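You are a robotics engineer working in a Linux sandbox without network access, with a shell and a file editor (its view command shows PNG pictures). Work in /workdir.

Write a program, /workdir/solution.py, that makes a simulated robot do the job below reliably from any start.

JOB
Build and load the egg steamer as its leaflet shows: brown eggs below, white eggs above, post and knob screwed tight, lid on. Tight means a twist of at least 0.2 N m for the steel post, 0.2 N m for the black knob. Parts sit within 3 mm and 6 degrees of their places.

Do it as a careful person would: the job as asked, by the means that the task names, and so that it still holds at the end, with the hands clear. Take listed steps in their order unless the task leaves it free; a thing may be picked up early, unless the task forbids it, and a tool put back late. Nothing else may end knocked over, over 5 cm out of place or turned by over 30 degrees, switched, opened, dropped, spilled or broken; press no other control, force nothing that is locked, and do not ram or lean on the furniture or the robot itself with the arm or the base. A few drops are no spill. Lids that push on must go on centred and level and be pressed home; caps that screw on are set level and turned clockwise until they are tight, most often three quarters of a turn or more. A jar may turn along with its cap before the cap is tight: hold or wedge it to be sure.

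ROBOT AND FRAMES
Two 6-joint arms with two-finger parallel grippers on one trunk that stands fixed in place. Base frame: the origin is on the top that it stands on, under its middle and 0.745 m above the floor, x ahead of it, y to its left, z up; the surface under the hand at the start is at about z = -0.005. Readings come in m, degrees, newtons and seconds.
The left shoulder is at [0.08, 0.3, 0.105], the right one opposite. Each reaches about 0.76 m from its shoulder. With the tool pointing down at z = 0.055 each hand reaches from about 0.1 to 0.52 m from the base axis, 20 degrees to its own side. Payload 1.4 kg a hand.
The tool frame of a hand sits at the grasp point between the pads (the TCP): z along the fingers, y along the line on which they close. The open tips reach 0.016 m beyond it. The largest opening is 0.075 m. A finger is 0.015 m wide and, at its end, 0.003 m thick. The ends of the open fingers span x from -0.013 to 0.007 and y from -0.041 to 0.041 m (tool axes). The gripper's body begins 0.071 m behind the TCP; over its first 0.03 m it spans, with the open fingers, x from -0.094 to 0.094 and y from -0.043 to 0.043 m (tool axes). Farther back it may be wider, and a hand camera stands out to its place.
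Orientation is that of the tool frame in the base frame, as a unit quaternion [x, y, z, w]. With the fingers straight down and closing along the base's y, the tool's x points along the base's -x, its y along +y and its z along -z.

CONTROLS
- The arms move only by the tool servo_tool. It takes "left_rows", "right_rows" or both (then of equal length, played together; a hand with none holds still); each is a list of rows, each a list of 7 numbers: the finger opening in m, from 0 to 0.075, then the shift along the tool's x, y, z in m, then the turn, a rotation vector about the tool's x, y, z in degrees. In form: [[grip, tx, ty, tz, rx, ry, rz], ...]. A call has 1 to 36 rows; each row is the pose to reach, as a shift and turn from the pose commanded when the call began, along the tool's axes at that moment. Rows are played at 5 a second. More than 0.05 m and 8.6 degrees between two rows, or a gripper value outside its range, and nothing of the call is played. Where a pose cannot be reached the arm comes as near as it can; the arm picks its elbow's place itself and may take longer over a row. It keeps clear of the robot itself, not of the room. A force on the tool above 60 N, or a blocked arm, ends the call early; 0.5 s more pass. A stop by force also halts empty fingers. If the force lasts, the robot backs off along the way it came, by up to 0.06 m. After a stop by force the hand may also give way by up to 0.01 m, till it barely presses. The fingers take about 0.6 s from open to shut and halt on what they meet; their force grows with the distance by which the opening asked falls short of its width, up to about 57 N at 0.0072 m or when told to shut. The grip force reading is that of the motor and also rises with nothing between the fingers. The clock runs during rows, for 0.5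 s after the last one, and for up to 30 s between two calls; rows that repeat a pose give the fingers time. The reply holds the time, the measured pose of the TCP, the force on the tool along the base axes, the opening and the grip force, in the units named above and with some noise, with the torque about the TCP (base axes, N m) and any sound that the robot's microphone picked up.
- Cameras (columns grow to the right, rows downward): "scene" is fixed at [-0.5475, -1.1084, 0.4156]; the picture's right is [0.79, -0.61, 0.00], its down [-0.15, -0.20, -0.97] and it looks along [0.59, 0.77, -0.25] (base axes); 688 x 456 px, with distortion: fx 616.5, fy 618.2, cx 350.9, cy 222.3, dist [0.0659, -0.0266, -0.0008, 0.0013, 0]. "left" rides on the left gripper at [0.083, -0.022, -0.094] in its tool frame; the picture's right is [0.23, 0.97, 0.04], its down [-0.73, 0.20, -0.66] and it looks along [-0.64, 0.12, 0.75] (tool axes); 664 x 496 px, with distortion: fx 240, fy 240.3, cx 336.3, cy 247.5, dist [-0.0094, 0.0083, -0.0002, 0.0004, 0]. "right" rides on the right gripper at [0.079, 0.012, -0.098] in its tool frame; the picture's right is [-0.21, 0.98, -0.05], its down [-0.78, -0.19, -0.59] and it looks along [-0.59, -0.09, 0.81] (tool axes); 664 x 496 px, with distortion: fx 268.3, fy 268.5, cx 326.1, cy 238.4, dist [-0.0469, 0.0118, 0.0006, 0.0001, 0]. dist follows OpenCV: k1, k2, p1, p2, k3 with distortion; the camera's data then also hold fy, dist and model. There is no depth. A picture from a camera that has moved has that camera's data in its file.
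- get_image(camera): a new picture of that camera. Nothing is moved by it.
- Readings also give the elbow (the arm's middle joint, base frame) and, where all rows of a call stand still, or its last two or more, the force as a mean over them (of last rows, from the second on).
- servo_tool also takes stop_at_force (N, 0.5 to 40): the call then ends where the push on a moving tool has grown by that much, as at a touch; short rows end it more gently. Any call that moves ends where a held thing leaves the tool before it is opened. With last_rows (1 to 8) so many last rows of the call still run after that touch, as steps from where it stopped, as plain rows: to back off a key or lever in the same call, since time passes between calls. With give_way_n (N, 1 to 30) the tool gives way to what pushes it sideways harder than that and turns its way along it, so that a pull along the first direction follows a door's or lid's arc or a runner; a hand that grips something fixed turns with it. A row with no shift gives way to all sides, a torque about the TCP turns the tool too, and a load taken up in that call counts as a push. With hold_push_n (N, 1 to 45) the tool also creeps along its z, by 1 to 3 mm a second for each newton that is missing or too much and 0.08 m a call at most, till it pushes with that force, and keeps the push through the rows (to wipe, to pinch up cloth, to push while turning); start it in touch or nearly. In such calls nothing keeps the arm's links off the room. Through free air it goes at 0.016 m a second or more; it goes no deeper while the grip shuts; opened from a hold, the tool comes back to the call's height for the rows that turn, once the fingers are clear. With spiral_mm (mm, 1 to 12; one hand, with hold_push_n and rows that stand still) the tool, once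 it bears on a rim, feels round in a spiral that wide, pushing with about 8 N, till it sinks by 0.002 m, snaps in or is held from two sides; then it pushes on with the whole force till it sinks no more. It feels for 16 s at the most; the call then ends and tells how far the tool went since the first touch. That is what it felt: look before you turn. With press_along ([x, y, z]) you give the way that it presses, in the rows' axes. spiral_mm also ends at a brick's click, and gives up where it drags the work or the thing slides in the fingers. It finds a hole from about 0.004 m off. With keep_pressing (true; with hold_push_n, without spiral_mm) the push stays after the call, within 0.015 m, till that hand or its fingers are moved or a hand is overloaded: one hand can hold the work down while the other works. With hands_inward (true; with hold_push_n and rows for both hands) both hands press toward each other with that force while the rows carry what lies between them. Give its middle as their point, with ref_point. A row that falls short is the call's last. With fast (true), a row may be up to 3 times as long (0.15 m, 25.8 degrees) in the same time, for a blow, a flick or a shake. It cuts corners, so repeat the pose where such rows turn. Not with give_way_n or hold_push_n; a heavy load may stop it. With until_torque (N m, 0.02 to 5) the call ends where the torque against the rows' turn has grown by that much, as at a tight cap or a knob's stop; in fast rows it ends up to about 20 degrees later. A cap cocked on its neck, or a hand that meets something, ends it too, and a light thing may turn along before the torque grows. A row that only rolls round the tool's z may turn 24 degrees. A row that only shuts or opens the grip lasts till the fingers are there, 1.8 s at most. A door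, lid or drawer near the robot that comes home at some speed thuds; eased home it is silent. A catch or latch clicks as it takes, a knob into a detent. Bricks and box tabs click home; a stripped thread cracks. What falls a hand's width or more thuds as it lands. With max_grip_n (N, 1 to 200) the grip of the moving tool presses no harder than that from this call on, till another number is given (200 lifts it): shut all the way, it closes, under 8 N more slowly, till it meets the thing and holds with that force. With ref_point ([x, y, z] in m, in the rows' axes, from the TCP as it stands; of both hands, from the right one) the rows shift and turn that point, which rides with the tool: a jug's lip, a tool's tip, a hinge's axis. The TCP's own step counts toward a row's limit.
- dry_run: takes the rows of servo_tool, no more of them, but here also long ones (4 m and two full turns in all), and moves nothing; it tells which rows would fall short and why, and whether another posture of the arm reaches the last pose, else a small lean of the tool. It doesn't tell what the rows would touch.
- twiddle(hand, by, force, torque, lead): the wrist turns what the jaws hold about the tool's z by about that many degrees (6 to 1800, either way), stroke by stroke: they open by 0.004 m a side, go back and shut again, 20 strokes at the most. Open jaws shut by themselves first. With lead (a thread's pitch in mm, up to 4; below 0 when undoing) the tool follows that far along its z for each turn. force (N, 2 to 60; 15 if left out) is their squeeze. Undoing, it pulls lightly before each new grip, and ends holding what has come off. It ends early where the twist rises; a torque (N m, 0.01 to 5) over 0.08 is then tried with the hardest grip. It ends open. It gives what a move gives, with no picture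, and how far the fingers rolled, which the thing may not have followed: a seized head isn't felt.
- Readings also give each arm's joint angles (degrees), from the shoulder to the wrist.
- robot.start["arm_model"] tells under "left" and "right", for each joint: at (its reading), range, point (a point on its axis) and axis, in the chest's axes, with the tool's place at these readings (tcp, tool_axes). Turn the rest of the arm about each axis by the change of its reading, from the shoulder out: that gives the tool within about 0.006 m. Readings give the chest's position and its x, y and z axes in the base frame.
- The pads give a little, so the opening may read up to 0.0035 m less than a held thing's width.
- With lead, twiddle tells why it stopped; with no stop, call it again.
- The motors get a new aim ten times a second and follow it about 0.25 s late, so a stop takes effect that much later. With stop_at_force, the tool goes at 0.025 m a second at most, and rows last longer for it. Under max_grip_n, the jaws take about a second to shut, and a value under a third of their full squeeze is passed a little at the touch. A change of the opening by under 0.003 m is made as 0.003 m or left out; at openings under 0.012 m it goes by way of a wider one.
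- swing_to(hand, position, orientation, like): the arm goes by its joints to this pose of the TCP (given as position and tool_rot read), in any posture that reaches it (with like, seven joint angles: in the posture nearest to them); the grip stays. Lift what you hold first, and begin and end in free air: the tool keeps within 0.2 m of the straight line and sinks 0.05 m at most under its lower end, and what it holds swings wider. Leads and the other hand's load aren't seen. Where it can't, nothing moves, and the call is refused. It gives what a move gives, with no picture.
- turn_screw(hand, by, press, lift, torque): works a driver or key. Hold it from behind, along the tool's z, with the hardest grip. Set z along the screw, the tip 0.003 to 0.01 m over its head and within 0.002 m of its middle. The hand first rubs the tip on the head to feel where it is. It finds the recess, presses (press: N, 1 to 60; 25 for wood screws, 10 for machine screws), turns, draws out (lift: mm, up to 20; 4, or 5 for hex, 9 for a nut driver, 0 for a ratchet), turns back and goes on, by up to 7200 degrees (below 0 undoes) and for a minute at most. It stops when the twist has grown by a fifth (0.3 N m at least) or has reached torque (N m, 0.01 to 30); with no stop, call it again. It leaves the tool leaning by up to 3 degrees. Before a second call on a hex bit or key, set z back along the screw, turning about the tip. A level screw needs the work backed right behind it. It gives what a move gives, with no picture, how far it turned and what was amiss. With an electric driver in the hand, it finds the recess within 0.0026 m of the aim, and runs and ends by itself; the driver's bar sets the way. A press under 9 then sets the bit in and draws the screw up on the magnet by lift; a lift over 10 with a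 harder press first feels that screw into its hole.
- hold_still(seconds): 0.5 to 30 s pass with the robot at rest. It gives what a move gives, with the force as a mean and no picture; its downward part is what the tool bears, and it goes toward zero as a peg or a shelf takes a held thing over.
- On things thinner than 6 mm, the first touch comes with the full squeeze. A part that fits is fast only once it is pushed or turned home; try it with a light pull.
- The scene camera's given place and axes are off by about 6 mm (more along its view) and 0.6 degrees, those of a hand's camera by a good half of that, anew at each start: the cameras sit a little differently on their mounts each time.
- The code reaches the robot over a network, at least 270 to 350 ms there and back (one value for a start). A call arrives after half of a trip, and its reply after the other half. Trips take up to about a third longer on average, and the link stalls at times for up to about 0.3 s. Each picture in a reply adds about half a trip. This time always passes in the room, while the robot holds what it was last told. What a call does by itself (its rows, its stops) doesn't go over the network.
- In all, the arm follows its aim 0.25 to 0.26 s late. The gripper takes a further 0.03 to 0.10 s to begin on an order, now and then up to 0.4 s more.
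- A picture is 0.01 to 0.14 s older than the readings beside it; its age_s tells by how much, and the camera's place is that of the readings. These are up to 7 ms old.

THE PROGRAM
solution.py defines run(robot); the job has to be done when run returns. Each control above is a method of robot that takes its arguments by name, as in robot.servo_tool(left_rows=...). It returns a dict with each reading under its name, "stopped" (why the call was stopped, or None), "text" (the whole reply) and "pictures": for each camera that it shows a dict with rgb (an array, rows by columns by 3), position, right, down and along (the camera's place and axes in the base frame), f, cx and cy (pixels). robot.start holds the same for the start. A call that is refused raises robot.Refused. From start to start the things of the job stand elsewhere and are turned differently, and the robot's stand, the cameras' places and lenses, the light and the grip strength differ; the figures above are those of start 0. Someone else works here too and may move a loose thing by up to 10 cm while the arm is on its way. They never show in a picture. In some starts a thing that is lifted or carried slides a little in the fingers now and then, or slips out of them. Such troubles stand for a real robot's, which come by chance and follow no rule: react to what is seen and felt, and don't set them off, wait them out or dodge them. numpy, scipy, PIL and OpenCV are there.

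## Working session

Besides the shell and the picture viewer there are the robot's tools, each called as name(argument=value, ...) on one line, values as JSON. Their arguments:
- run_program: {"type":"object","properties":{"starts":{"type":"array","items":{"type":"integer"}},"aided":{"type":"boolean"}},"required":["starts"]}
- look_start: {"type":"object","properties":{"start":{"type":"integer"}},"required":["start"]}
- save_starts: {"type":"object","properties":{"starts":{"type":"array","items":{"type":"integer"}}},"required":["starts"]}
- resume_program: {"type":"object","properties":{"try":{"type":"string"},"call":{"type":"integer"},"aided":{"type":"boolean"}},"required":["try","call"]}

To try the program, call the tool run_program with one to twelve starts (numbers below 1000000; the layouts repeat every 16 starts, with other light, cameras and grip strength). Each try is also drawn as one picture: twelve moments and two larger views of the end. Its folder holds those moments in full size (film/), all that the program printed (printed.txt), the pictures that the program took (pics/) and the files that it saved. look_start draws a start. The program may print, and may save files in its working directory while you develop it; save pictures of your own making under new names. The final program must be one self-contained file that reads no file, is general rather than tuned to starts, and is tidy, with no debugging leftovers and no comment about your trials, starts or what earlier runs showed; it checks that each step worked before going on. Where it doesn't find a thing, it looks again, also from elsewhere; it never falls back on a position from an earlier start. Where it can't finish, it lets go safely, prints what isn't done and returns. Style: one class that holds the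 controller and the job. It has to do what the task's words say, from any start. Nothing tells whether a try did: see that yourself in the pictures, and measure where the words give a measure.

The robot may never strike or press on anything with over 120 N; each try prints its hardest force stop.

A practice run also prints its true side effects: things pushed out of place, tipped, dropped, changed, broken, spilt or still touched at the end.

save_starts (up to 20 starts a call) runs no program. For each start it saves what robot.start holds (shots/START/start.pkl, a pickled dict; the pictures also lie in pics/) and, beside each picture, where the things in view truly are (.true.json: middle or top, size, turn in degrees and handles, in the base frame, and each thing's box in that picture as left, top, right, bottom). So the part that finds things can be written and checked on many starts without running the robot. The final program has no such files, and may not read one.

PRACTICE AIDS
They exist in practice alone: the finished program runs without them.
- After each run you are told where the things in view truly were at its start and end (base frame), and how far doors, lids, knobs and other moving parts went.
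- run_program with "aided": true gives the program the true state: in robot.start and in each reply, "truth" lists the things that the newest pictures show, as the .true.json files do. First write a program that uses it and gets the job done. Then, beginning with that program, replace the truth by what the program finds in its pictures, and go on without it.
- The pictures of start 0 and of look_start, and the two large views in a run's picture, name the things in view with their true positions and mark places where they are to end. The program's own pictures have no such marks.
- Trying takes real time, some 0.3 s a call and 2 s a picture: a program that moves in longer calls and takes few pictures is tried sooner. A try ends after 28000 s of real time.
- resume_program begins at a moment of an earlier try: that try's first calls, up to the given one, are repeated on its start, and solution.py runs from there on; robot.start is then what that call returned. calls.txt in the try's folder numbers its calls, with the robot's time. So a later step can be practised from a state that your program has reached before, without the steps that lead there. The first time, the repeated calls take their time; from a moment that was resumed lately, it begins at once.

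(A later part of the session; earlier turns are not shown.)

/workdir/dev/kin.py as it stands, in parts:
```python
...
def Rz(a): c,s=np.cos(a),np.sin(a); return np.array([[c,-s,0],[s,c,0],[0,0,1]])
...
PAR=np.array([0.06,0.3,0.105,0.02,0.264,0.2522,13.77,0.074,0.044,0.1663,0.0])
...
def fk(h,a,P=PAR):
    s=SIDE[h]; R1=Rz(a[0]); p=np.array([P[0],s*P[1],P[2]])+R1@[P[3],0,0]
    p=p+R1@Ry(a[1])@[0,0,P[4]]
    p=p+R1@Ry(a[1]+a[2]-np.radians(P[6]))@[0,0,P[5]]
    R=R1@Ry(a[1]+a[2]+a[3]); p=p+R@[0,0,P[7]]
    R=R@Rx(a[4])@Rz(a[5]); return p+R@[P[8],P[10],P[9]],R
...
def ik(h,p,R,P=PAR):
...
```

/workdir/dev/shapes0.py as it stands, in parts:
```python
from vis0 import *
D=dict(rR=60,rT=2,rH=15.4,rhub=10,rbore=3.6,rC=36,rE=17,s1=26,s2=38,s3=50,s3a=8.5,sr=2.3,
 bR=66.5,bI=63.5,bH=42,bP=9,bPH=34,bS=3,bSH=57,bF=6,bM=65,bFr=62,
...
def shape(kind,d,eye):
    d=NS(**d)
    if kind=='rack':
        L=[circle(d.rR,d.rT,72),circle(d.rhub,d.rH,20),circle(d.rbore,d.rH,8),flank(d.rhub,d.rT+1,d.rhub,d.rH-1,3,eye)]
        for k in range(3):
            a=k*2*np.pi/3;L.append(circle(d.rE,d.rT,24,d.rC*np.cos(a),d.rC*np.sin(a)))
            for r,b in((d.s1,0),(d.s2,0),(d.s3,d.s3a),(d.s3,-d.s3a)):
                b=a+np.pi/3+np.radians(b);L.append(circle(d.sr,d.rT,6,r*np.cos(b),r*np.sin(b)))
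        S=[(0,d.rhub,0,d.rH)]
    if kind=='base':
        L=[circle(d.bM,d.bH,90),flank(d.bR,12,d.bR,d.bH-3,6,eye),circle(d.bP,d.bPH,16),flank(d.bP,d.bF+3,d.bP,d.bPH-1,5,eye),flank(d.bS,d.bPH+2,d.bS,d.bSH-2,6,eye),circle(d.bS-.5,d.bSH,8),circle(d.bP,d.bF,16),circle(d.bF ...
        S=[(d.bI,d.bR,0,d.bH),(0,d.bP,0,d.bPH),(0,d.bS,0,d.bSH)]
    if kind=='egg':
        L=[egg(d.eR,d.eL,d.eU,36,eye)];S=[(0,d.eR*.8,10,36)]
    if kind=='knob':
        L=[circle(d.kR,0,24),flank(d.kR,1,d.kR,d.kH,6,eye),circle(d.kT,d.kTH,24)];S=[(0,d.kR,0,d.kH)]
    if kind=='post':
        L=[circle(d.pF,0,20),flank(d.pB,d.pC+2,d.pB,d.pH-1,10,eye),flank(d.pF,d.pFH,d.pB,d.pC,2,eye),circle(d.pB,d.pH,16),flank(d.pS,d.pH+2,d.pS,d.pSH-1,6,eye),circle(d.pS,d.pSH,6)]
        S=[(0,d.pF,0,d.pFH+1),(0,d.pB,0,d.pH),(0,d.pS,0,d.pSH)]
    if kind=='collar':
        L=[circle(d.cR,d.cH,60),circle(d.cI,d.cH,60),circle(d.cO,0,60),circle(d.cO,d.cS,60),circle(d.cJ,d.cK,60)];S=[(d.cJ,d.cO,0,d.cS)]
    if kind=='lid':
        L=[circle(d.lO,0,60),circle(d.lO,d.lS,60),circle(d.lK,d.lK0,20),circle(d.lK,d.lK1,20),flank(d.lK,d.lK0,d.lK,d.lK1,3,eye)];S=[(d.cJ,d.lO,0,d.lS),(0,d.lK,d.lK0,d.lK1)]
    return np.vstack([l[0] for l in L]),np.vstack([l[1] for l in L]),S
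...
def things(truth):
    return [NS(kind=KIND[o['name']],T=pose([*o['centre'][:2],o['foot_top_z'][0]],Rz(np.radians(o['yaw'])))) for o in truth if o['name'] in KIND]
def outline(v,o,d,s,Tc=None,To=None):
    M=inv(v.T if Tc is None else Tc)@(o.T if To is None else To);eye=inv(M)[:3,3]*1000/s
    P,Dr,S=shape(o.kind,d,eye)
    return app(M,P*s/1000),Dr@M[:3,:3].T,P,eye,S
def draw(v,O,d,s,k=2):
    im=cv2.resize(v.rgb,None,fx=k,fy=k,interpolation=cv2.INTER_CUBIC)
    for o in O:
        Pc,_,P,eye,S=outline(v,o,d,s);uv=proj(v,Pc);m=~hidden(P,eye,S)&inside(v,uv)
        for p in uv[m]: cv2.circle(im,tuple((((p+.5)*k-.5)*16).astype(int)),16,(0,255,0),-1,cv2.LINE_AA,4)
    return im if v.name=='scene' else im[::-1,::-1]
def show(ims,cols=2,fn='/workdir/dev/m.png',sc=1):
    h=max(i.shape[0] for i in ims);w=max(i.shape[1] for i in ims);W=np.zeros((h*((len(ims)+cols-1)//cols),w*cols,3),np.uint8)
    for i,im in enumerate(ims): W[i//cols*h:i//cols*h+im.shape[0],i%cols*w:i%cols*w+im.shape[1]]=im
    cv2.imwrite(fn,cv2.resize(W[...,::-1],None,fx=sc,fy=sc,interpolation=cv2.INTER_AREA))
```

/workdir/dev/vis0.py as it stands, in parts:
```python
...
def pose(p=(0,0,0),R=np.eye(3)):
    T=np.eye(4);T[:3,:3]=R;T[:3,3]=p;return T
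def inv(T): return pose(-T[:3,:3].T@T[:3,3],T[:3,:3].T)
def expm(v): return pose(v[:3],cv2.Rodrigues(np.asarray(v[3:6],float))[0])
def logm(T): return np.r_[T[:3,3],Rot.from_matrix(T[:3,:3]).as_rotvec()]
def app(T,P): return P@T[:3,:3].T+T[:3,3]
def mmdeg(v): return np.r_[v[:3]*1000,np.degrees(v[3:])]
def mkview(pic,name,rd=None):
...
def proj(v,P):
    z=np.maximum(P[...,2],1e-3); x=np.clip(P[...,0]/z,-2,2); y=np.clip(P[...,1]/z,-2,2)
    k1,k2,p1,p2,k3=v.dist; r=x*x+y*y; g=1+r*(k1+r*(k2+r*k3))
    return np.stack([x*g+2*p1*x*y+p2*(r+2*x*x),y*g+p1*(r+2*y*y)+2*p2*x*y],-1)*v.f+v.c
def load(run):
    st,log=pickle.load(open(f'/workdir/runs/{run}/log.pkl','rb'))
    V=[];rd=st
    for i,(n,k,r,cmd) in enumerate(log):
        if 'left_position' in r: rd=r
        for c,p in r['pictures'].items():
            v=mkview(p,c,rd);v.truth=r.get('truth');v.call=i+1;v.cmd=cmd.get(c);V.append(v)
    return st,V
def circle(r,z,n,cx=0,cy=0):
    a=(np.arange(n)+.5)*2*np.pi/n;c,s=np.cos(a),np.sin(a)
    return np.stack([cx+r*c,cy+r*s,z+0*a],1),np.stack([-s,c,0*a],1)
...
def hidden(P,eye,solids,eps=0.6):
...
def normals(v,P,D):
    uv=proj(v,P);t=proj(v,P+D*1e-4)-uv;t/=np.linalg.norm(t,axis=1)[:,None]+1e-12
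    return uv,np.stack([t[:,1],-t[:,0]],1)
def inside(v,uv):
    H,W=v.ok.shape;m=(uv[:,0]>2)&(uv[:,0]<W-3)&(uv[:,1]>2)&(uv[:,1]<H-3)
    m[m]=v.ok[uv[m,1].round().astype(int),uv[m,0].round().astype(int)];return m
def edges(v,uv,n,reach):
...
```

View /workdir/dev/m.png

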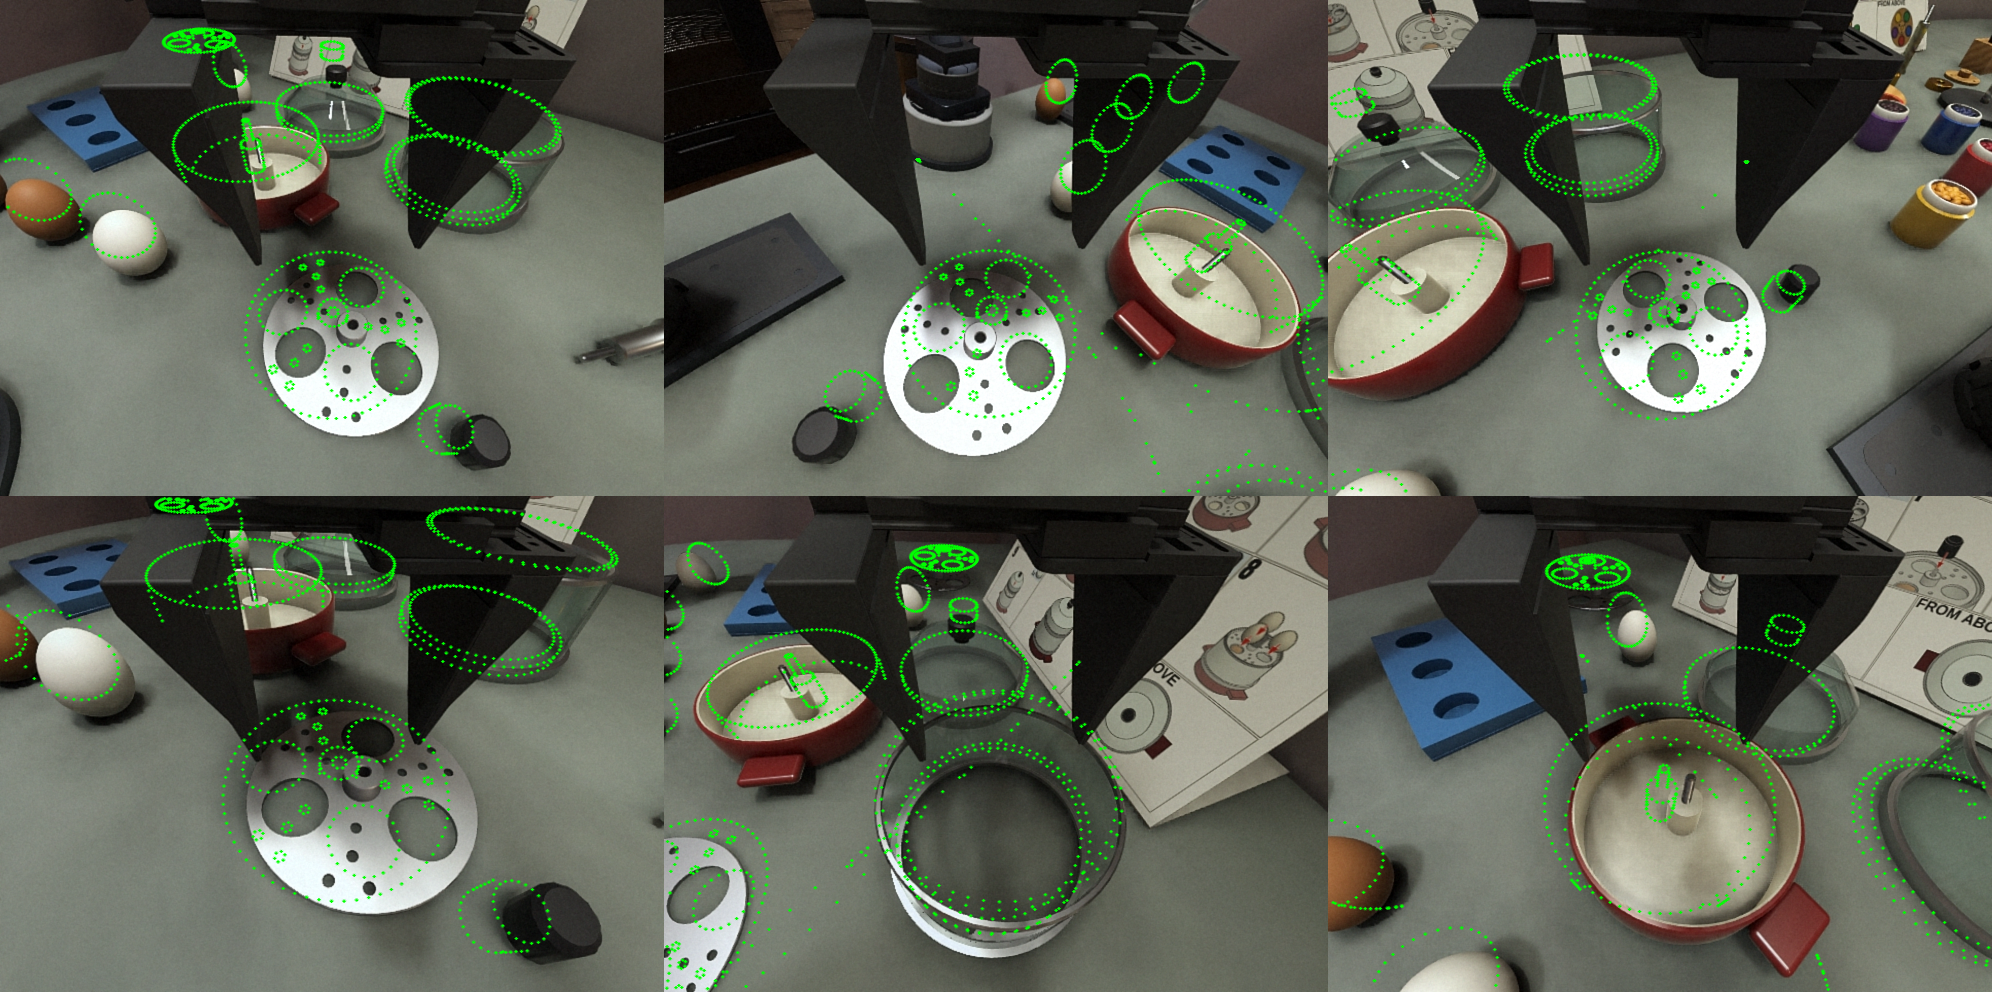

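```bash
cd /workdir/dev; sed -i 's/a=k\*2\*np.pi\/3;L.append(circle(d.rE/a=k*2*np.pi\/3+np.pi\/2;L.append(circle(d.rE/' shapes0.py; cat > ba0.py <<'E'
from shapes0 import *
def gmask(V):
    G=np.array([cv2.GaussianBlur(v.rgb,(0,0),1).astype(np.float32).max(2) for v in V]);m=(np.percentile(G,92,axis=0)<88).astype(np.uint8)
    m=cv2.morphologyEx(m,cv2.MORPH_CLOSE,np.ones((9,9)));return ~cv2.dilate(m,np.ones((7,7))).astype(bool)
def visible(v,o,O,d,s):
    Pc,Dc,P,eye,S=outline(v,o,d,s);m=~hidden(P,eye,S)&(Pc[:,2]>.03)
    for b in O:
        if b is not o:
            M=inv(b.T)@v.T;e=M[:3,3]*1000/s;m&=~hidden(app(M,Pc)*1000/s,e,shape(b.kind,d,e)[2])
    uv,n=normals(v,Pc,Dc);return Pc,uv,n,m&inside(v,uv)
def match(v,O,d,s,reach):
    M=[]
    for o in O:
        if np.linalg.norm(o.T[:3,3]-v.T[:3,3])>.5: continue
        Pc,uv,n,m=visible(v,o,O,d,s)
        if m.sum()<8: continue
        i=np.flatnonzero(m);off,g=edges(v,uv[i],n[i],reach);k=g>0
        M.append((o,i[k],uv[i][k]+off[k,None]*n[i][k],n[i][k],Pc[i][k],off[k],len(i)))
    return M
def jac(v,Pc,n):
    uv=proj(v,Pc);A=np.stack([((proj(v,Pc+e*1e-5)-uv)*n).sum(1)/1e-5 for e in np.eye(3)],1);return np.hstack([A,np.cross(Pc,A)])
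def fitcam(v,O,d,s,reaches,sig=(.01,.05)):
    T0=v.T.copy();W=np.diag(np.repeat(sig,3)**-2.)
    for reach in reaches:
        M=match(v,O,d,s,reach)
        if not M: return 0
        n,Pc,r=[np.concatenate([m[k] for m in M]) for k in(3,4,5)]
        J=-jac(v,Pc,n);sg=max(.5,reach*.25);w=1/(1+(r/sg)**2)/sg**2/4
        v.T=v.T@expm(np.linalg.solve(J.T@(J*w[:,None])+W,J.T@(w*r)-W@logm(inv(T0)@v.T)))
    return (abs(r)<1).sum()/sum(m[6] for m in M)
def bundle(V,O,d,s,keys,reach,O0):
    N=len(keys)+3*len(O);H=np.zeros((N+6*len(V),)*2);g=np.zeros(len(H));R=[]
    for k,v in enumerate(V):
        H[N+6*k:N+6*k+6,N+6*k:N+6*k+6]+=np.eye(6)*1e4
        for o,i,tg,n,Pc,r,_ in match(v,O,d,s,reach):
            J=np.zeros((len(r),len(H)));J[:,N+6*k:N+6*k+6]=-jac(v,Pc,n);uv=proj(v,Pc)
            for j,key in enumerate(keys):
                if key[0]==o.kind[0]: J[:,j]=((proj(v,outline(v,o,{**d,key:d[key]+.01},s)[0][i])-uv)*n).sum(1)/.01
            io=[b is o for b in O].index(True)
            for j,a in enumerate((0,1,5)):
                if a==5 and o.kind not in('rack','post'): continue
                J[:,len(keys)+3*io+j]=((proj(v,outline(v,o,d,s,To=mv(o.T,np.eye(3)[j]*1e-5))[0][i])-uv)*n).sum(1)/1e-5
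            sg=max(.4,reach*.2);w=1/(1+(r/sg)**2)/sg**2/4;H+=J.T@(J*w[:,None]);g+=J.T@(w*r);R+=list(r)
    for j,key in enumerate(keys): H[j,j]+=1
    for io,o in enumerate(O):
        for j in range(2):
            a=len(keys)+3*io+j;w=(.0001 if o.kind!='post' else .002)**-2;H[a,a]+=w;g[a]+=(O0[io].T[j,3]-o.T[j,3])*w
        H[a+1,a+1]+=100
    x=np.linalg.solve(H,g)
    for j,key in enumerate(keys): d[key]+=x[j]
    for io,o in enumerate(O): o.T=mv(o.T,x[len(keys)+3*io:][:3])
    for k,v in enumerate(V): v.T=v.T@expm(x[N+6*k:][:6])
    return np.median(np.abs(R))
def mv(T,x): return pose(T[:3,3]+[x[0],x[1],0],Rz(x[2])@T[:3,:3])
if __name__=='__main__':
    st,V=load('005_start15');O=things(st['truth']);O0=things(st['truth']);s=0.211/0.2;ok=gmask(V);d=dict(D)
    rng=np.random.default_rng(0);last=np.zeros(6)
    for v in V:
        v.ok=ok;best=(0,None);X=inv(v.tool)@v.T0
        for t in range(14):
            e=last*(t<8)+(t>0)*rng.normal(size=6)*np.repeat([.004,.035],3)
            v.T=v.tool@expm(e)@X;sc=fitcam(v,O,d,s,[20,16,12,8,6,4,3]);
            if sc>best[0]: best=(sc,v.T.copy())
        v.T=best[1];last=logm(inv(v.tool)@v.T@inv(X));print(round(best[0],2),mmdeg(last))
    keys=[k for k in d if k not in('rR','cO','lO') and k[0]!='p']
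    for reach in(5,5,4,4,3,3,3,2,2): print(bundle(V,O,d,s,keys,reach,O0))
    print({k:round(float(x),2) for k,x in d.items()})
    pickle.dump(([v.T for v in V],O,d),open('ba005.pkl','wb'))
    show([draw(V[i],O,d,s,1) for i in(0,2,5,9,21,24)],3)
E
export OMP_NUM_THREADS=1 OPENBLAS_NUM_THREADS=1; time python3 ba0.py
```

```text
0.26 [-6.57  5.18 -4.93 -0.7  -2.49  0.3 ]
0.31 [-16.61  -0.02  -7.53  -0.24  -1.97   1.02]
0.33 [-11.87  -3.26  -4.66   4.31  -3.01   0.8 ]
0.29 [-9.39  5.29 -5.21  1.65 -3.38  0.51]
0.51 [-4.11 13.13 -0.68  0.13 -4.24  0.94]
0.54 [ 5.32  9.8  -2.84 -2.56 -2.44  1.14]
0.26 [ 1.89 12.19 -4.54 -2.28 -3.84  1.64]
0.37 [-3.55  7.58  1.34  2.33 -4.22  0.63]
0.48 [-4.5  11.53 -0.26  0.02 -4.22  1.21]
0.46 [-4.58 12.14 -0.34 -0.05 -4.22  1.07]
0.56 [-0.24  5.86 -0.34 -1.19 -4.78  0.7 ]
0.52 [-0.92  6.37 -1.43 -1.22 -4.49  0.79]
0.3 [-4.95  6.99  5.85 -1.76 -2.12  2.7 ]
0.34 [ 1.29  2.75  0.27 -0.81 -4.02  2.79]
0.37 [-2.98 -1.2  -1.52 -0.42 -4.44  0.44]
0.45 [-1.04 -3.1  -0.99  1.47 -4.18  0.73]
0.45 [-0.97 -4.64 -7.77  1.89 -2.84 -0.23]
0.22 [-1.55 -3.27 -5.45 -1.74  0.76  1.16]
0.24 [-5.75 -9.2  -0.79 -4.44 -1.35  0.45]
0.42 [-2.43 -3.85 -2.94  1.9   0.74  0.62]
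0.24 [ -4.83   5.67 -12.22  -0.12  -1.68  -0.86]
0.28 [-7.4   2.17 -3.37  0.49 -0.58  1.85]
0.31 [ 0.63  4.04  0.74  0.49 -1.77  0.85]
0.33 [-6.1  12.5  -3.72  0.16 -4.55  0.79]
0.39 [-6.38 14.7  -1.95  1.44 -3.61  0.73]
0.21 [-11.09   3.45  -6.07   1.83  -4.05  -0.62]
0.31 [ 3.09  8.44 -6.95 -2.81  0.46  0.3 ]
0.31 [-7.16 11.56 -7.79 -1.12 -3.61  0.71]
0.32 [-6.9  10.61 -6.54 -0.04 -3.59  0.88]
0.37 [-8.81 10.7  -8.04 -0.37 -3.13  1.19]
0.31 [-5.82 10.58 -5.    0.32 -4.08  0.57]
0.3 [-3.39  4.67 -7.12  3.23 -4.79  1.58]
0.19 [-7.43  8.54  1.67 -0.1  -1.33  0.43]
0.37 [-11.53  15.8   -0.31   0.52  -2.07   1.31]
0.37 [-12.49  15.34  -3.71   0.41  -2.32   0.94]
1.1851351760446962
1.079215068252161
0.9235522438826929
0.8819751004941444
0.7587876818784073
0.7168408064642338
0.6801060303686289
0.554417173567826
0.5308260358297282
{'rR': 60.0, 'rT': 1.83, 'rH': 14.25, 'rhub': 10.27, 'rbore': 3.54, 'rC': 35.44, 'rE': 17.21, 's1': 26.0, 's2': 38.0, 's3': 50.0, 's3a': 8.5, 'sr': 2.3, 'bR': 66.4, 'bI': 63.5, 'bH': 38.79, 'bP': 10.33, 'bPH': 32.84, 'bS': 2.94, 'bSH': 57.03, 'bF': 6.16, 'bM': 64.25, 'bFr': 62.66, 'eR': 20.75, 'eL': 24.58, 'eU': 29.96, 'kR': 11.35, 'kH': 22.0, 'kT': 9.01, 'kTH': 24.7, 'pF': 11.4, 'pFH': 3.0, 'pB': 8.0, 'pC': 10.0, 'pH': 52.0, 'pS': 3.0, 'pSH': 76.0, 'cR': 66.43, 'cI': 64.3, 'cH': 74.96, 'cL': 72.0, 'cO': 71.0, 'cS': 8.74, 'cJ': 63.99, 'cK': 10.1, 'lO': 71.0, 'lS': 7.92, 'lK': 13.08, 'lK0': 64.6, 'lK1': 76.54, 'lG': 66.5, 'lGH': 30.0}
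real	2m12.994s
user	2m11.517s
sys	0m0.655s
```

View /workdir/dev/m.png

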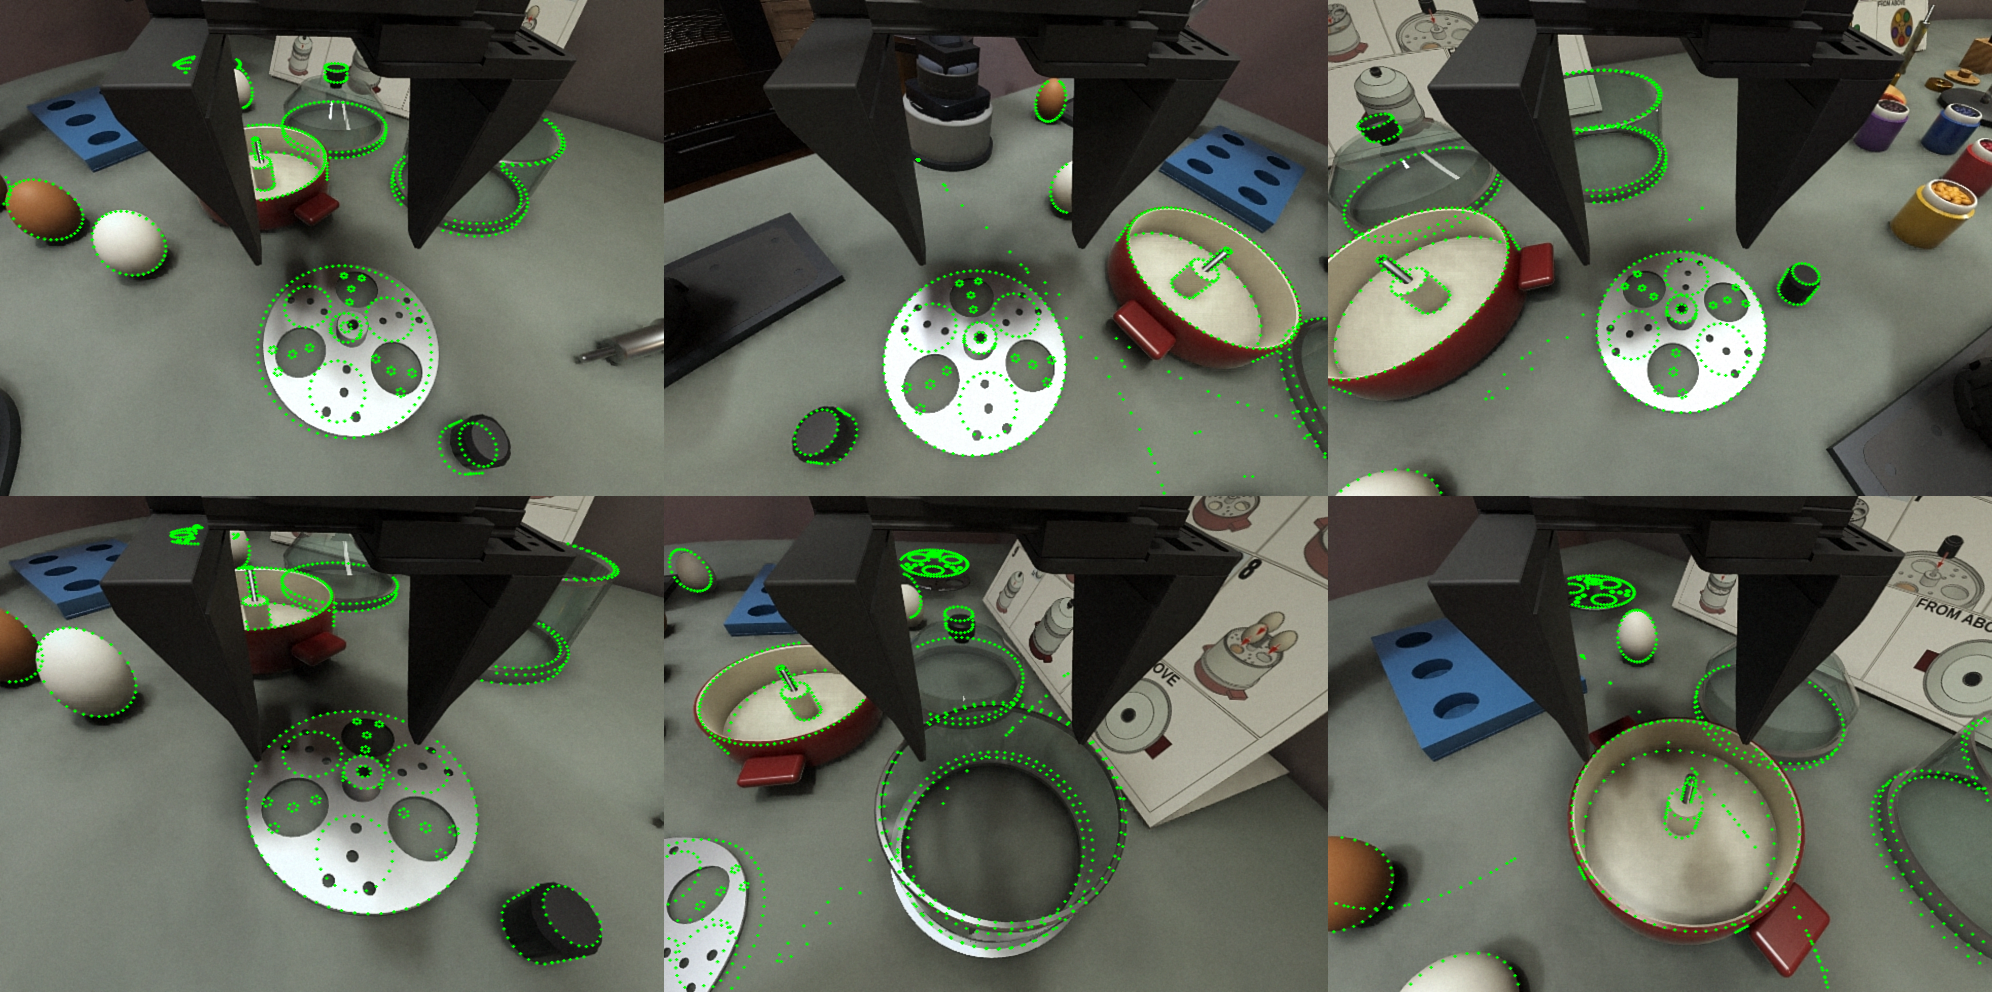

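```bash
cd /workdir/dev; sed -i 's/a=k\*2\*np.pi\/3+np.pi\/2;/a=k*2*np.pi\/3-np.pi\/2;/; s/s1=26,s2=38,s3=50,s3a=8.5,sr=2.3/r1=26,r2=38,r3=50,r3a=9.5,rr=2.3/; s/d\.s1/d.r1/; s/d\.s2/d.r2/; s/d\.s3/d.r3/g; s/d\.sr/d.rr/' shapes0.py
sed -i 's/r=x\*x+y\*y; g=1+r\*(k1+r\*(k2+r\*k3))/r=np.minimum(x*x+y*y,3.2); g=1+r*(k1+r*(k2+r*k3))/' vis0.py
cat > ba1.py <<'E'
from ba0 import *
from scipy.optimize import least_squares
st,V=load('005_start15');Ts,_,d0=pickle.load(open('ba005.pkl','rb'));O=things(st['truth']);O0=things(st['truth']);s=0.211/0.2;ok=gmask(V);d={**D,**{k:x for k,x in d0.items() if k in D and k[0]!='r'}}
for v,T in zip(V,Ts): v.ok=ok;v.T=T;v.X=inv(v.tool)@v.T0
def model(x,v): return pose(*fk('right',v.q+x[:6]))@inv(pose(*fk('right',v.q)))@v.T0@expm(x[6:12])
def res(x): return np.concatenate([mmdeg(logm(inv(model(x,v))@v.T))*[1,1,1,4,4,4] for v in V]+[x[:6]/.05,x[6:9]/.003,x[9:]/.006])
keys=[k for k in d if k not in('rR','cO','lO') and k[0]!='p']
for it in range(2):
    x=least_squares(res,np.zeros(12),loss='cauchy',f_scale=2).x;print(np.degrees(x[:6]),mmdeg(x[6:]))
    for v in V: v.T=model(x,v);fitcam(v,O,d,s,[8,6,4,3],(.003,.01))
    for reach in(5,4,3,3,2,2): r=bundle(V,O,d,s,keys,reach,O0)
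    print(r)
print({k:round(float(x),2) for k,x in d.items()})
x=least_squares(res,np.zeros(12),loss='cauchy',f_scale=2).x;print(np.degrees(x[:6]),mmdeg(x[6:]))
for v in V:
    T=v.T@inv(expm(x[6:]))@inv(v.X);print(np.degrees(v.q).round(0),np.degrees(ik('right',T[:3,3],T[:3,:3])-v.q),mmdeg(logm(inv(model(x,v))@v.T)))
pickle.dump(([v.T for v in V],O,d),open('ba005b.pkl','wb'))
show([draw(V[i],O,d,s,1) for i in(0,2,5,9,21,24)],3)
E
export OMP_NUM_THREADS=1 OPENBLAS_NUM_THREADS=1; time python3 ba1.py | sed 's/  */ /g'
```

```text
[ 0.71 -1.62 0.97 -2.49 -0.37 1.6 ] [ 2.98 -4.6 -2.25 -0.95 -0.24 -0.23]
0.3898979947639143
[ 0.49 -1.46 0.93 -2.74 -0.56 1.48] [ 4.52 -5.2 -3.33 -1.13 -0.36 -0.36]
0.36584895188413863
{'rR': 60.0, 'rT': 2.21, 'rH': 14.45, 'rhub': 10.18, 'rbore': 3.56, 'rC': 36.43, 'rE': 16.64, 'r1': 24.92, 'r2': 38.36, 'r3': 50.83, 'r3a': 9.74, 'rr': 2.57, 'bR': 66.38, 'bI': 63.5, 'bH': 38.15, 'bP': 10.24, 'bPH': 32.28, 'bS': 2.68, 'bSH': 56.76, 'bF': 5.29, 'bM': 64.08, 'bFr': 63.26, 'eR': 20.76, 'eL': 24.98, 'eU': 29.61, 'kR': 11.28, 'kH': 22.0, 'kT': 8.67, 'kTH': 24.46, 'pF': 11.4, 'pFH': 3.0, 'pB': 8.0, 'pC': 10.0, 'pH': 52.0, 'pS': 3.0, 'pSH': 76.0, 'cR': 65.79, 'cI': 64.13, 'cH': 75.42, 'cL': 72.0, 'cO': 71.0, 'cS': 10.17, 'cJ': 64.07, 'cK': 10.1, 'lO': 71.0, 'lS': 6.97, 'lK': 13.11, 'lK0': 64.16, 'lK1': 76.55, 'lG': 66.5, 'lGH': 30.0}
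[ 0.59 -1.54 1.06 -3.12 -0.47 1.63] [ 4.6 -5.39 -3.86 -0.89 -0.28 -0.29]
[ 44. -3. 113. 70. -0. 0.] [ 0.97 -1.19 0.69 -2.83 -0.54 2.27] [ 2.87 1.33 -0.62 0.33 -0.24 0.27]
[ 54. -7. 116. 70. -0. -50.] [ 0.59 -1.77 0.54 -2.26 -0.97 1.41] [ 0.27 1.35 -2.35 -0.36 0.51 0.14]
[ 57. -13. 122. 71. -0. -88.] [ 1.54 -1.84 1.65 -3.68 -0.1 2.29] [ 1.2 1.52 2.24 0.36 -0.03 -0.35]
[ 50. -5. 115. 70. -0. -26.] [ 1.19 -1.94 0.92 -2.77 -0.33 2.04] [ 1.92 1.2 -1.6 -0.11 -0.02 -0.17]
[ 45. -4. 114. 70. 0. -0.] [ 1.34 -1.16 0.51 -2.62 -0.43 2.39] [ 3.18 1.09 -1.04 0.29 -0.02 -0.04]
[ 36. -7. 117. 70. 0. 50.] [ 0.44 -3.29 2.39 -2.98 -0.56 1.4 ] [-6.69 -1.94 -2.09 -0.05 0.16 0.21]
[ 64. 2. 112. 72. 18. 21.] [ 0.56 -0.88 -0.22 -1.98 -1.19 1.45] [ 0.54 4.4 -2.3 0.84 0.38 0.01]
[ 26. 4. 111. 73. -18. -20.] [ 0.6 -1.62 1.44 -3.71 -0.4 1.55] [-0.65 -0.99 1.61 -0.16 -0. -0.17]
[ 45. -6. 124. 61. -0. -1.] [ 1.02 -1.4 0.83 -2.8 -0.49 2.37] [ 2.27 0.87 -0.87 0.19 -0.13 0.26]
[ 45. -0. 124. 55. -0. -0.] [ 0.98 -1.43 0.98 -2.99 -0.57 2.23] [ 2.38 0.32 -0.6 0.14 -0.01 0.15]
[ 24. -19. 124. 75. 0. 1.] [ 0.11 -2.4 1. -2.23 -0.73 1.01] [-2.37 -0.72 -4.1 -0.12 0.16 0.13]
[ 24. -18. 133. 65. 0. 0.] [-0.11 -2.73 1.12 -2.33 -0.71 1.02] [-2.65 -0.95 -3.71 -0.2 0.15 0.2 ]
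[ 24. 17. 116. 77. 0. 0.] [-0.85 -2.51 3.1 -5.53 -1.36 -0.43] [-6.37 -5.35 6.37 -1.03 1.73 0.59]
[ -5. 6. 103. 73. 0. 1.] [-0.68 -1.58 1.51 -3.71 -1.34 -0.01] [-5.94 -0.68 2.18 -0.04 0.91 0.14]
[ -5. 7. 113. 59. 0. 0.] [-0.41 -1.46 1.26 -3.56 -1.27 0.34] [-4.89 -0.32 2.04 0.02 0.74 0.25]
[ 2. 5. 117. 59. 0. -42.] [-0.22 -2.19 1.69 -3.29 -0.67 1.43] [-0.3 -2.87 -2.14 -0.12 -0.42 0.5 ]
[-10. -9. 130. 48. -16. -53.] [-0.9 -1.94 0.37 -1.84 -0.75 -0.2 ] [-5.01 0.98 -5.88 -0.12 0.01 -0.34]
[-11. 5. 117. 58. -0. 34.] [ 0.17 -2.66 1.74 -2.99 -0.5 1.06] [-4.08 -0.18 -1.79 -0.35 0.22 0.04]
[ 2. -14. 134. 43. 18. 44.] [-0.01 -1.55 1.59 -4.34 -0.66 1.01] [-0.47 -0.65 3.5 -0.31 0.08 0.29]
[ 5. -3. 125. 58. 0. -89.] [ 0.88 -2.42 1.72 -3.18 -0.51 2.05] [ 3.46 1.01 -0.15 -0.1 -0.31 -0.04]
[ 21. 4. 100. 52. -0. 0.] [-0.1 -2.16 1.34 -2.97 -0.48 0.83] [-4.57 0.48 -2.08 -0.2 -0.11 -0.3 ]
[ 26. 35. 61. 84. 0. -54.] [ 0.67 -2.18 2.85 -4.45 -0.46 2.08] [ 2.56 -2.72 1.88 0.01 -0.32 0.17]
[16. 36. 60. 84. 0. 55.] [ 0.34 -2.19 1.8 -3.18 -0.55 0.98] [-4.13 0.97 -0.44 0. 0.28 -0.31]
[ 52. 6. 100. 50. -0. 0.] [ 0.97 -1.18 0.48 -2.68 -0.01 1.96] [ 1.85 1.02 0.03 0.19 -0.31 -0.28]
[53. 41. 56. 83. 0. 0.] [ 1.29 -0.61 0.45 -2.66 0.74 2.25] [ 4.59 -1.34 2.35 0.57 -0.95 -0.9 ]
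[ 58. 36. 66. 79. 0. -54.] [ 0.43 -1.54 1.14 -3.14 -0.94 1.3 ] [-0.62 -0.88 0.49 -0.28 0.41 0.14]
[48. 36. 66. 79. 0. 54.] [ 0.73 -2.68 3.13 -4.31 -0.04 2.29] [-2.12 -2.59 0.15 -0.48 -0.23 0.48]
[ 53. 9. 103. 44. -0. 0.] [ 0.87 -1.19 0.48 -2.59 0.12 1.82] [ 1.45 0.75 0.17 0.21 -0.3 -0.27]
[40. 34. 58. 62. 0. 0.] [ 0.64 -2. 2.15 -3.61 0.01 1.04] [-2.13 -2.4 -0.48 0. 0.07 -0.81]
[40. 19. 94. 27. 0. 0.] [ 0.1 -1.27 0.59 -2.55 -1.15 1.2 ] [-2.99 0.73 0.34 0.52 0.23 0.06]
[40. 46. 41. 71. 0. 0.] [ 0.56 -3.66 5.88 -6.15 0.04 1.06] [-2.98 -5.87 0.28 -0.49 0.07 -0.67]
[ 35. 47. 42. 74. -17. -42.] [ 0.88 -1.29 1.67 -3.85 -0.1 1.6 ] [ 0.33 -3.23 3.35 0.29 0.04 -0.3 ]
[72. 27. 71. 82. -0. -0.] [ 0.68 -1.62 1.47 -3.59 -0.12 1.9 ] [ 0.9 -0.88 1.21 -0.25 -0.32 0.04]
[72. 26. 81. 74. -0. -0.] [ 1.04 -0.19 -0.66 -1.97 0.23 2.4 ] [ 3.8 2.62 1.6 0.76 -0.89 -0.27]
[ 72. -2. 117. 41. -0. -0.] [ 1.65 0.06 -1.23 -1.54 0.56 2.92] [ 6.67 4.56 1.99 0.83 -0.64 -0.23]
real	0m33.827s
user	0m32.877s
sys	0m0.639s
```

```bash
cd /workdir/dev; cat > ba2.py <<'E'
from ba0 import *
from scipy.optimize import least_squares
st,V=load('005_start15');Ts,O,d=pickle.load(open('ba005b.pkl','rb'));s=0.211/0.2;ok=gmask(V)
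O=[o for o in O if o.kind!='collar']
for v,T in zip(V,Ts):
    v.ok=ok;v.T=T;v.X=inv(v.tool)@v.T0;fitcam(v,O,d,s,[3,2,2,2,2])
    M=match(v,O,d,s,2);n,Pc,r=[np.concatenate([m[k] for m in M]) for k in(3,4,5)]
    J=-jac(v,Pc,n);w=1/(1+(r/.4)**2)/.4**2/8;C=np.linalg.inv(J.T@(J*w[:,None])+np.eye(6))+np.diag(np.repeat([.0003,.001],3)**2);v.L=np.linalg.cholesky(np.linalg.inv(C)).T
    v.q=ik('right',v.tool[:3,3],v.tool[:3,:3])
off=None
for v in V:
    # lag of the motors behind their command
    v.dq=v.q-ik('right',*v.cmd) if v.call<25 else v.q-ik('right',v.cmd[0]+[0,0,.009],v.cmd[1])
G={'off':(6,.05),'mount':(6,np.repeat([.003,.005],3)),'base':(6,np.repeat([.005,.01],3)),'sin':(12,.02),'sin2':(12,.02),'gain':(6,.02),'back':(6,.005),'grav':(3,.02),'len':(4,.003),'toolrot':(3,.05)}
def model(p,v):
    q=v.q;e=p['off']+p['sin'][:6]*np.sin(q)+p['sin'][6:]*np.cos(q)+p['sin2'][:6]*np.sin(2*q)+p['sin2'][6:]*np.cos(2*q)+p['gain']*(q-[0,.4,1.3,1.4,0,0])+p['back']*np.tanh(v.dq/.004)
    phi=q[1]+q[2]+q[3];g4=np.sin(phi);g3=np.sin(q[1]+q[2]-.24)+.25*g4;g2=1.5*np.sin(q[1])+g3
    e[1:4]+=p['grav']*[g2,g3,g4];P=PAR.copy();P[[3,4,5,7]]+=p['len']
    B=pose([.06,-.3,.06]);return B@expm(p['base'])@inv(B)@pose(*fk('right',q+e,P))@expm(np.r_[0,0,0,p['toolrot']])@v.X@expm(p['mount'])
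def fit(ks):
    def un(x):
        p={k:np.zeros(n) for k,(n,_) in G.items()};i=0
        for k in ks: p[k]=x[i:i+G[k][0]]*G[k][1];i+=G[k][0]
        return p
    def res(x): p=un(x);return np.concatenate([v.L@logm(inv(v.T)@model(p,v)) for v in V]+[x])
    r=least_squares(res,np.zeros(sum(G[k][0] for k in ks)),loss='soft_l1',f_scale=1.5);p=un(r.x)
    print(round(r.cost,1),{k:(mmdeg(p[k]) if k in('mount','base') else p[k]*1000 if k=='len' else np.degrees(p[k])).round(2).tolist() for k in ks})
b=['off','mount']
fit(b)
for k in list(G)[2:]: fit(b+[k])
fit(b+['base','back','grav']);fit(b+['sin','back','grav']);fit(b+['gain','back','grav']);fit(list(G))
E
export OMP_NUM_THREADS=1 OPENBLAS_NUM_THREADS=1; time python3 ba2.py | sed 's/  */ /g'
```

```text
Traceback (most recent call last):
  File "/workdir/dev/ba2.py", line 7, in <module>
    M=match(v,O,d,s,2);n,Pc,r=[np.concatenate([m[k] for m in M]) for k in(3,4,5)]
                               ~~~~~~~~~~~~~~^^^^^^^^^^^^^^^^^^^
ValueError: need at least one array to concatenate

real	0m4.411s
user	0m3.688s
sys	0m0.623s
```

```bash
cd /workdir/dev; sed -i 's/    M=match(v,O,d,s,2);n,Pc/    M=match(v,O,d,s,2);v.L=np.zeros((6,6))\n    if not M: continue\n    n,Pc/' ba2.py; export OMP_NUM_THREADS=1 OPENBLAS_NUM_THREADS=1; time python3 ba2.py | sed 's/  */ /g'
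```

```text
746.1 {'off': [0.51, -1.15, 0.86, -3.04, -0.52, 1.57], 'mount': [4.96, -5.57, -4.75, -1.05, -0.28, -0.28]}
444.6 {'off': [-0.05, 0.03, -0.51, -2.83, -0.62, 1.06], 'mount': [2.98, -4.09, -2.31, -0.62, -0.2, -0.19], 'base': [-9.21, -1.12, -0.46, 0.09, -0.43, -0.0]}
637.1 {'off': [-0.31, -2.17, 1.21, -2.4, -2.58, 1.35], 'mount': [4.37, -7.08, -1.23, -1.07, -0.3, -0.29], 'sin': [0.82, 1.1, -0.81, -0.03, -1.6, 0.05, 0.52, 0.41, -0.18, 0.49, 2.02, 0.27]}
629.9 {'off': [0.35, -1.76, 0.68, -2.27, -2.32, 1.52], 'mount': [4.34, -7.0, -1.19, -1.07, -0.31, -0.29], 'sin2': [0.3, 0.62, -0.12, 0.18, -1.15, 0.06, -0.12, -0.02, 0.29, 0.17, 1.77, 0.12]}
654.3 {'off': [0.37, -1.41, 0.36, -2.23, -0.51, 1.6], 'mount': [4.29, -7.33, -0.87, -1.05, -0.28, -0.26], 'gain': [0.3, 1.03, 0.19, -0.41, -1.13, 0.1]}
721.4 {'off': [0.58, -1.14, 0.67, -2.72, -0.48, 1.66], 'mount': [4.46, -6.25, -3.83, -1.18, -0.26, -0.25], 'back': [-0.05, -0.05, 0.02, -0.03, 0.15, -0.15]}
677.4 {'off': [0.48, -2.03, 3.05, -2.99, -0.54, 1.53], 'mount': [5.07, -5.64, -3.88, -0.94, -0.33, -0.32], 'grav': [0.48, -2.12, 0.69]}
644.9 {'off': [0.55, -0.01, -0.57, -3.05, -0.63, 1.62], 'mount': [4.39, -2.05, -6.32, -0.77, -0.4, -0.38], 'len': [-10.34, 1.99, 1.61, 5.56]}
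740.2 {'off': [0.51, -1.14, 0.85, -3.03, -0.52, 2.21], 'mount': [3.72, -2.96, -4.96, 0.06, 0.07, -0.02], 'toolrot': [0.64, -1.03, -0.7]}
417.1 {'off': [-0.03, -0.1, -0.75, -2.93, -0.56, 1.07], 'mount': [3.14, -4.8, -0.73, -0.61, -0.21, -0.19], 'base': [-9.08, -1.06, 1.37, 0.22, -0.54, -0.0], 'back': [0.06, -0.07, -0.06, -0.02, 0.12, -0.07], 'grav': [0.12, 0.43, 0.27]}
604.1 {'off': [-0.51, -1.78, 1.67, -2.09, -4.07, 1.29], 'mount': [4.39, -6.88, -1.55, -1.09, -0.32, -0.3], 'sin': [1.07, 1.15, -0.51, -0.2, -1.75, -0.2, 0.59, 0.05, -0.45, -0.12, 3.49, 0.35], 'back': [0.03, 0.02, 0.07, 0.01, 0.01, -0.24], 'grav': [0.02, -0.77, 0.63]}
620.7 {'off': [0.24, -1.17, 1.47, -2.21, -0.54, 1.63], 'mount': [4.42, -7.2, -1.39, -1.13, -0.29, -0.26], 'gain': [0.49, 1.23, 0.5, 0.18, -1.3, -0.02], 'back': [0.07, -0.01, 0.04, 0.01, -0.01, -0.21], 'grav': [-0.03, -1.29, 1.07]}
372.5 {'off': [0.01, -1.1, -0.53, -2.4, -1.36, 1.27], 'mount': [2.21, -2.9, -1.05, 0.02, 0.04, -0.01], 'base': [-8.83, -1.18, -1.25, 0.28, -0.63, 0.0], 'sin': [-0.13, 0.79, 0.49, -0.41, -0.21, -0.11, 0.12, -0.35, -0.44, 0.13, 0.03, 0.12], 'sin2': [0.25, -2.75, 0.55, -0.26, -0.27, 0.0, -0.08, 0.94, -0.11, -0.6, 0.79, 0.01], 'gain': [-0.25, 2.31, 0.78, -0.43, -0.23, 0.07], 'back': [0.04, -0.08, -0.06, -0.03, 0.08, -0.07], 'grav': [1.65, -1.14, 0.96], 'len': [-1.51, 0.74, 0.91, 0.41], 'toolrot': [0.39, -0.62, -0.26]}
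real	0m30.125s
user	0m29.458s
sys	0m0.538s
```

```bash
cd /workdir/dev; python3 - <<'E'
from shapes0 import *
ims=[]
for s in(10,12,13,28,29,26):
    d=pickle.load(open(f'../shots/{s}/start.pkl','rb'));v=mkview(d['pictures']['scene'],'scene');im=(255*(v.rgb/255)**.7).astype(np.uint8)
    for z,col in((-.745,(0,255,0)),(-.004,(0,255,255))):
        for y in(.3,.4,.5,.6):
            P=np.array([[x,y,z] for x in np.arange(-.6,.81,.05)])
            for p in proj(v,app(inv(v.T),P)): cv2.circle(im,tuple(p.astype(int)),1,col,-1)
    ims.append(im)
show(ims,3)
E
```

```text
(no output)
```

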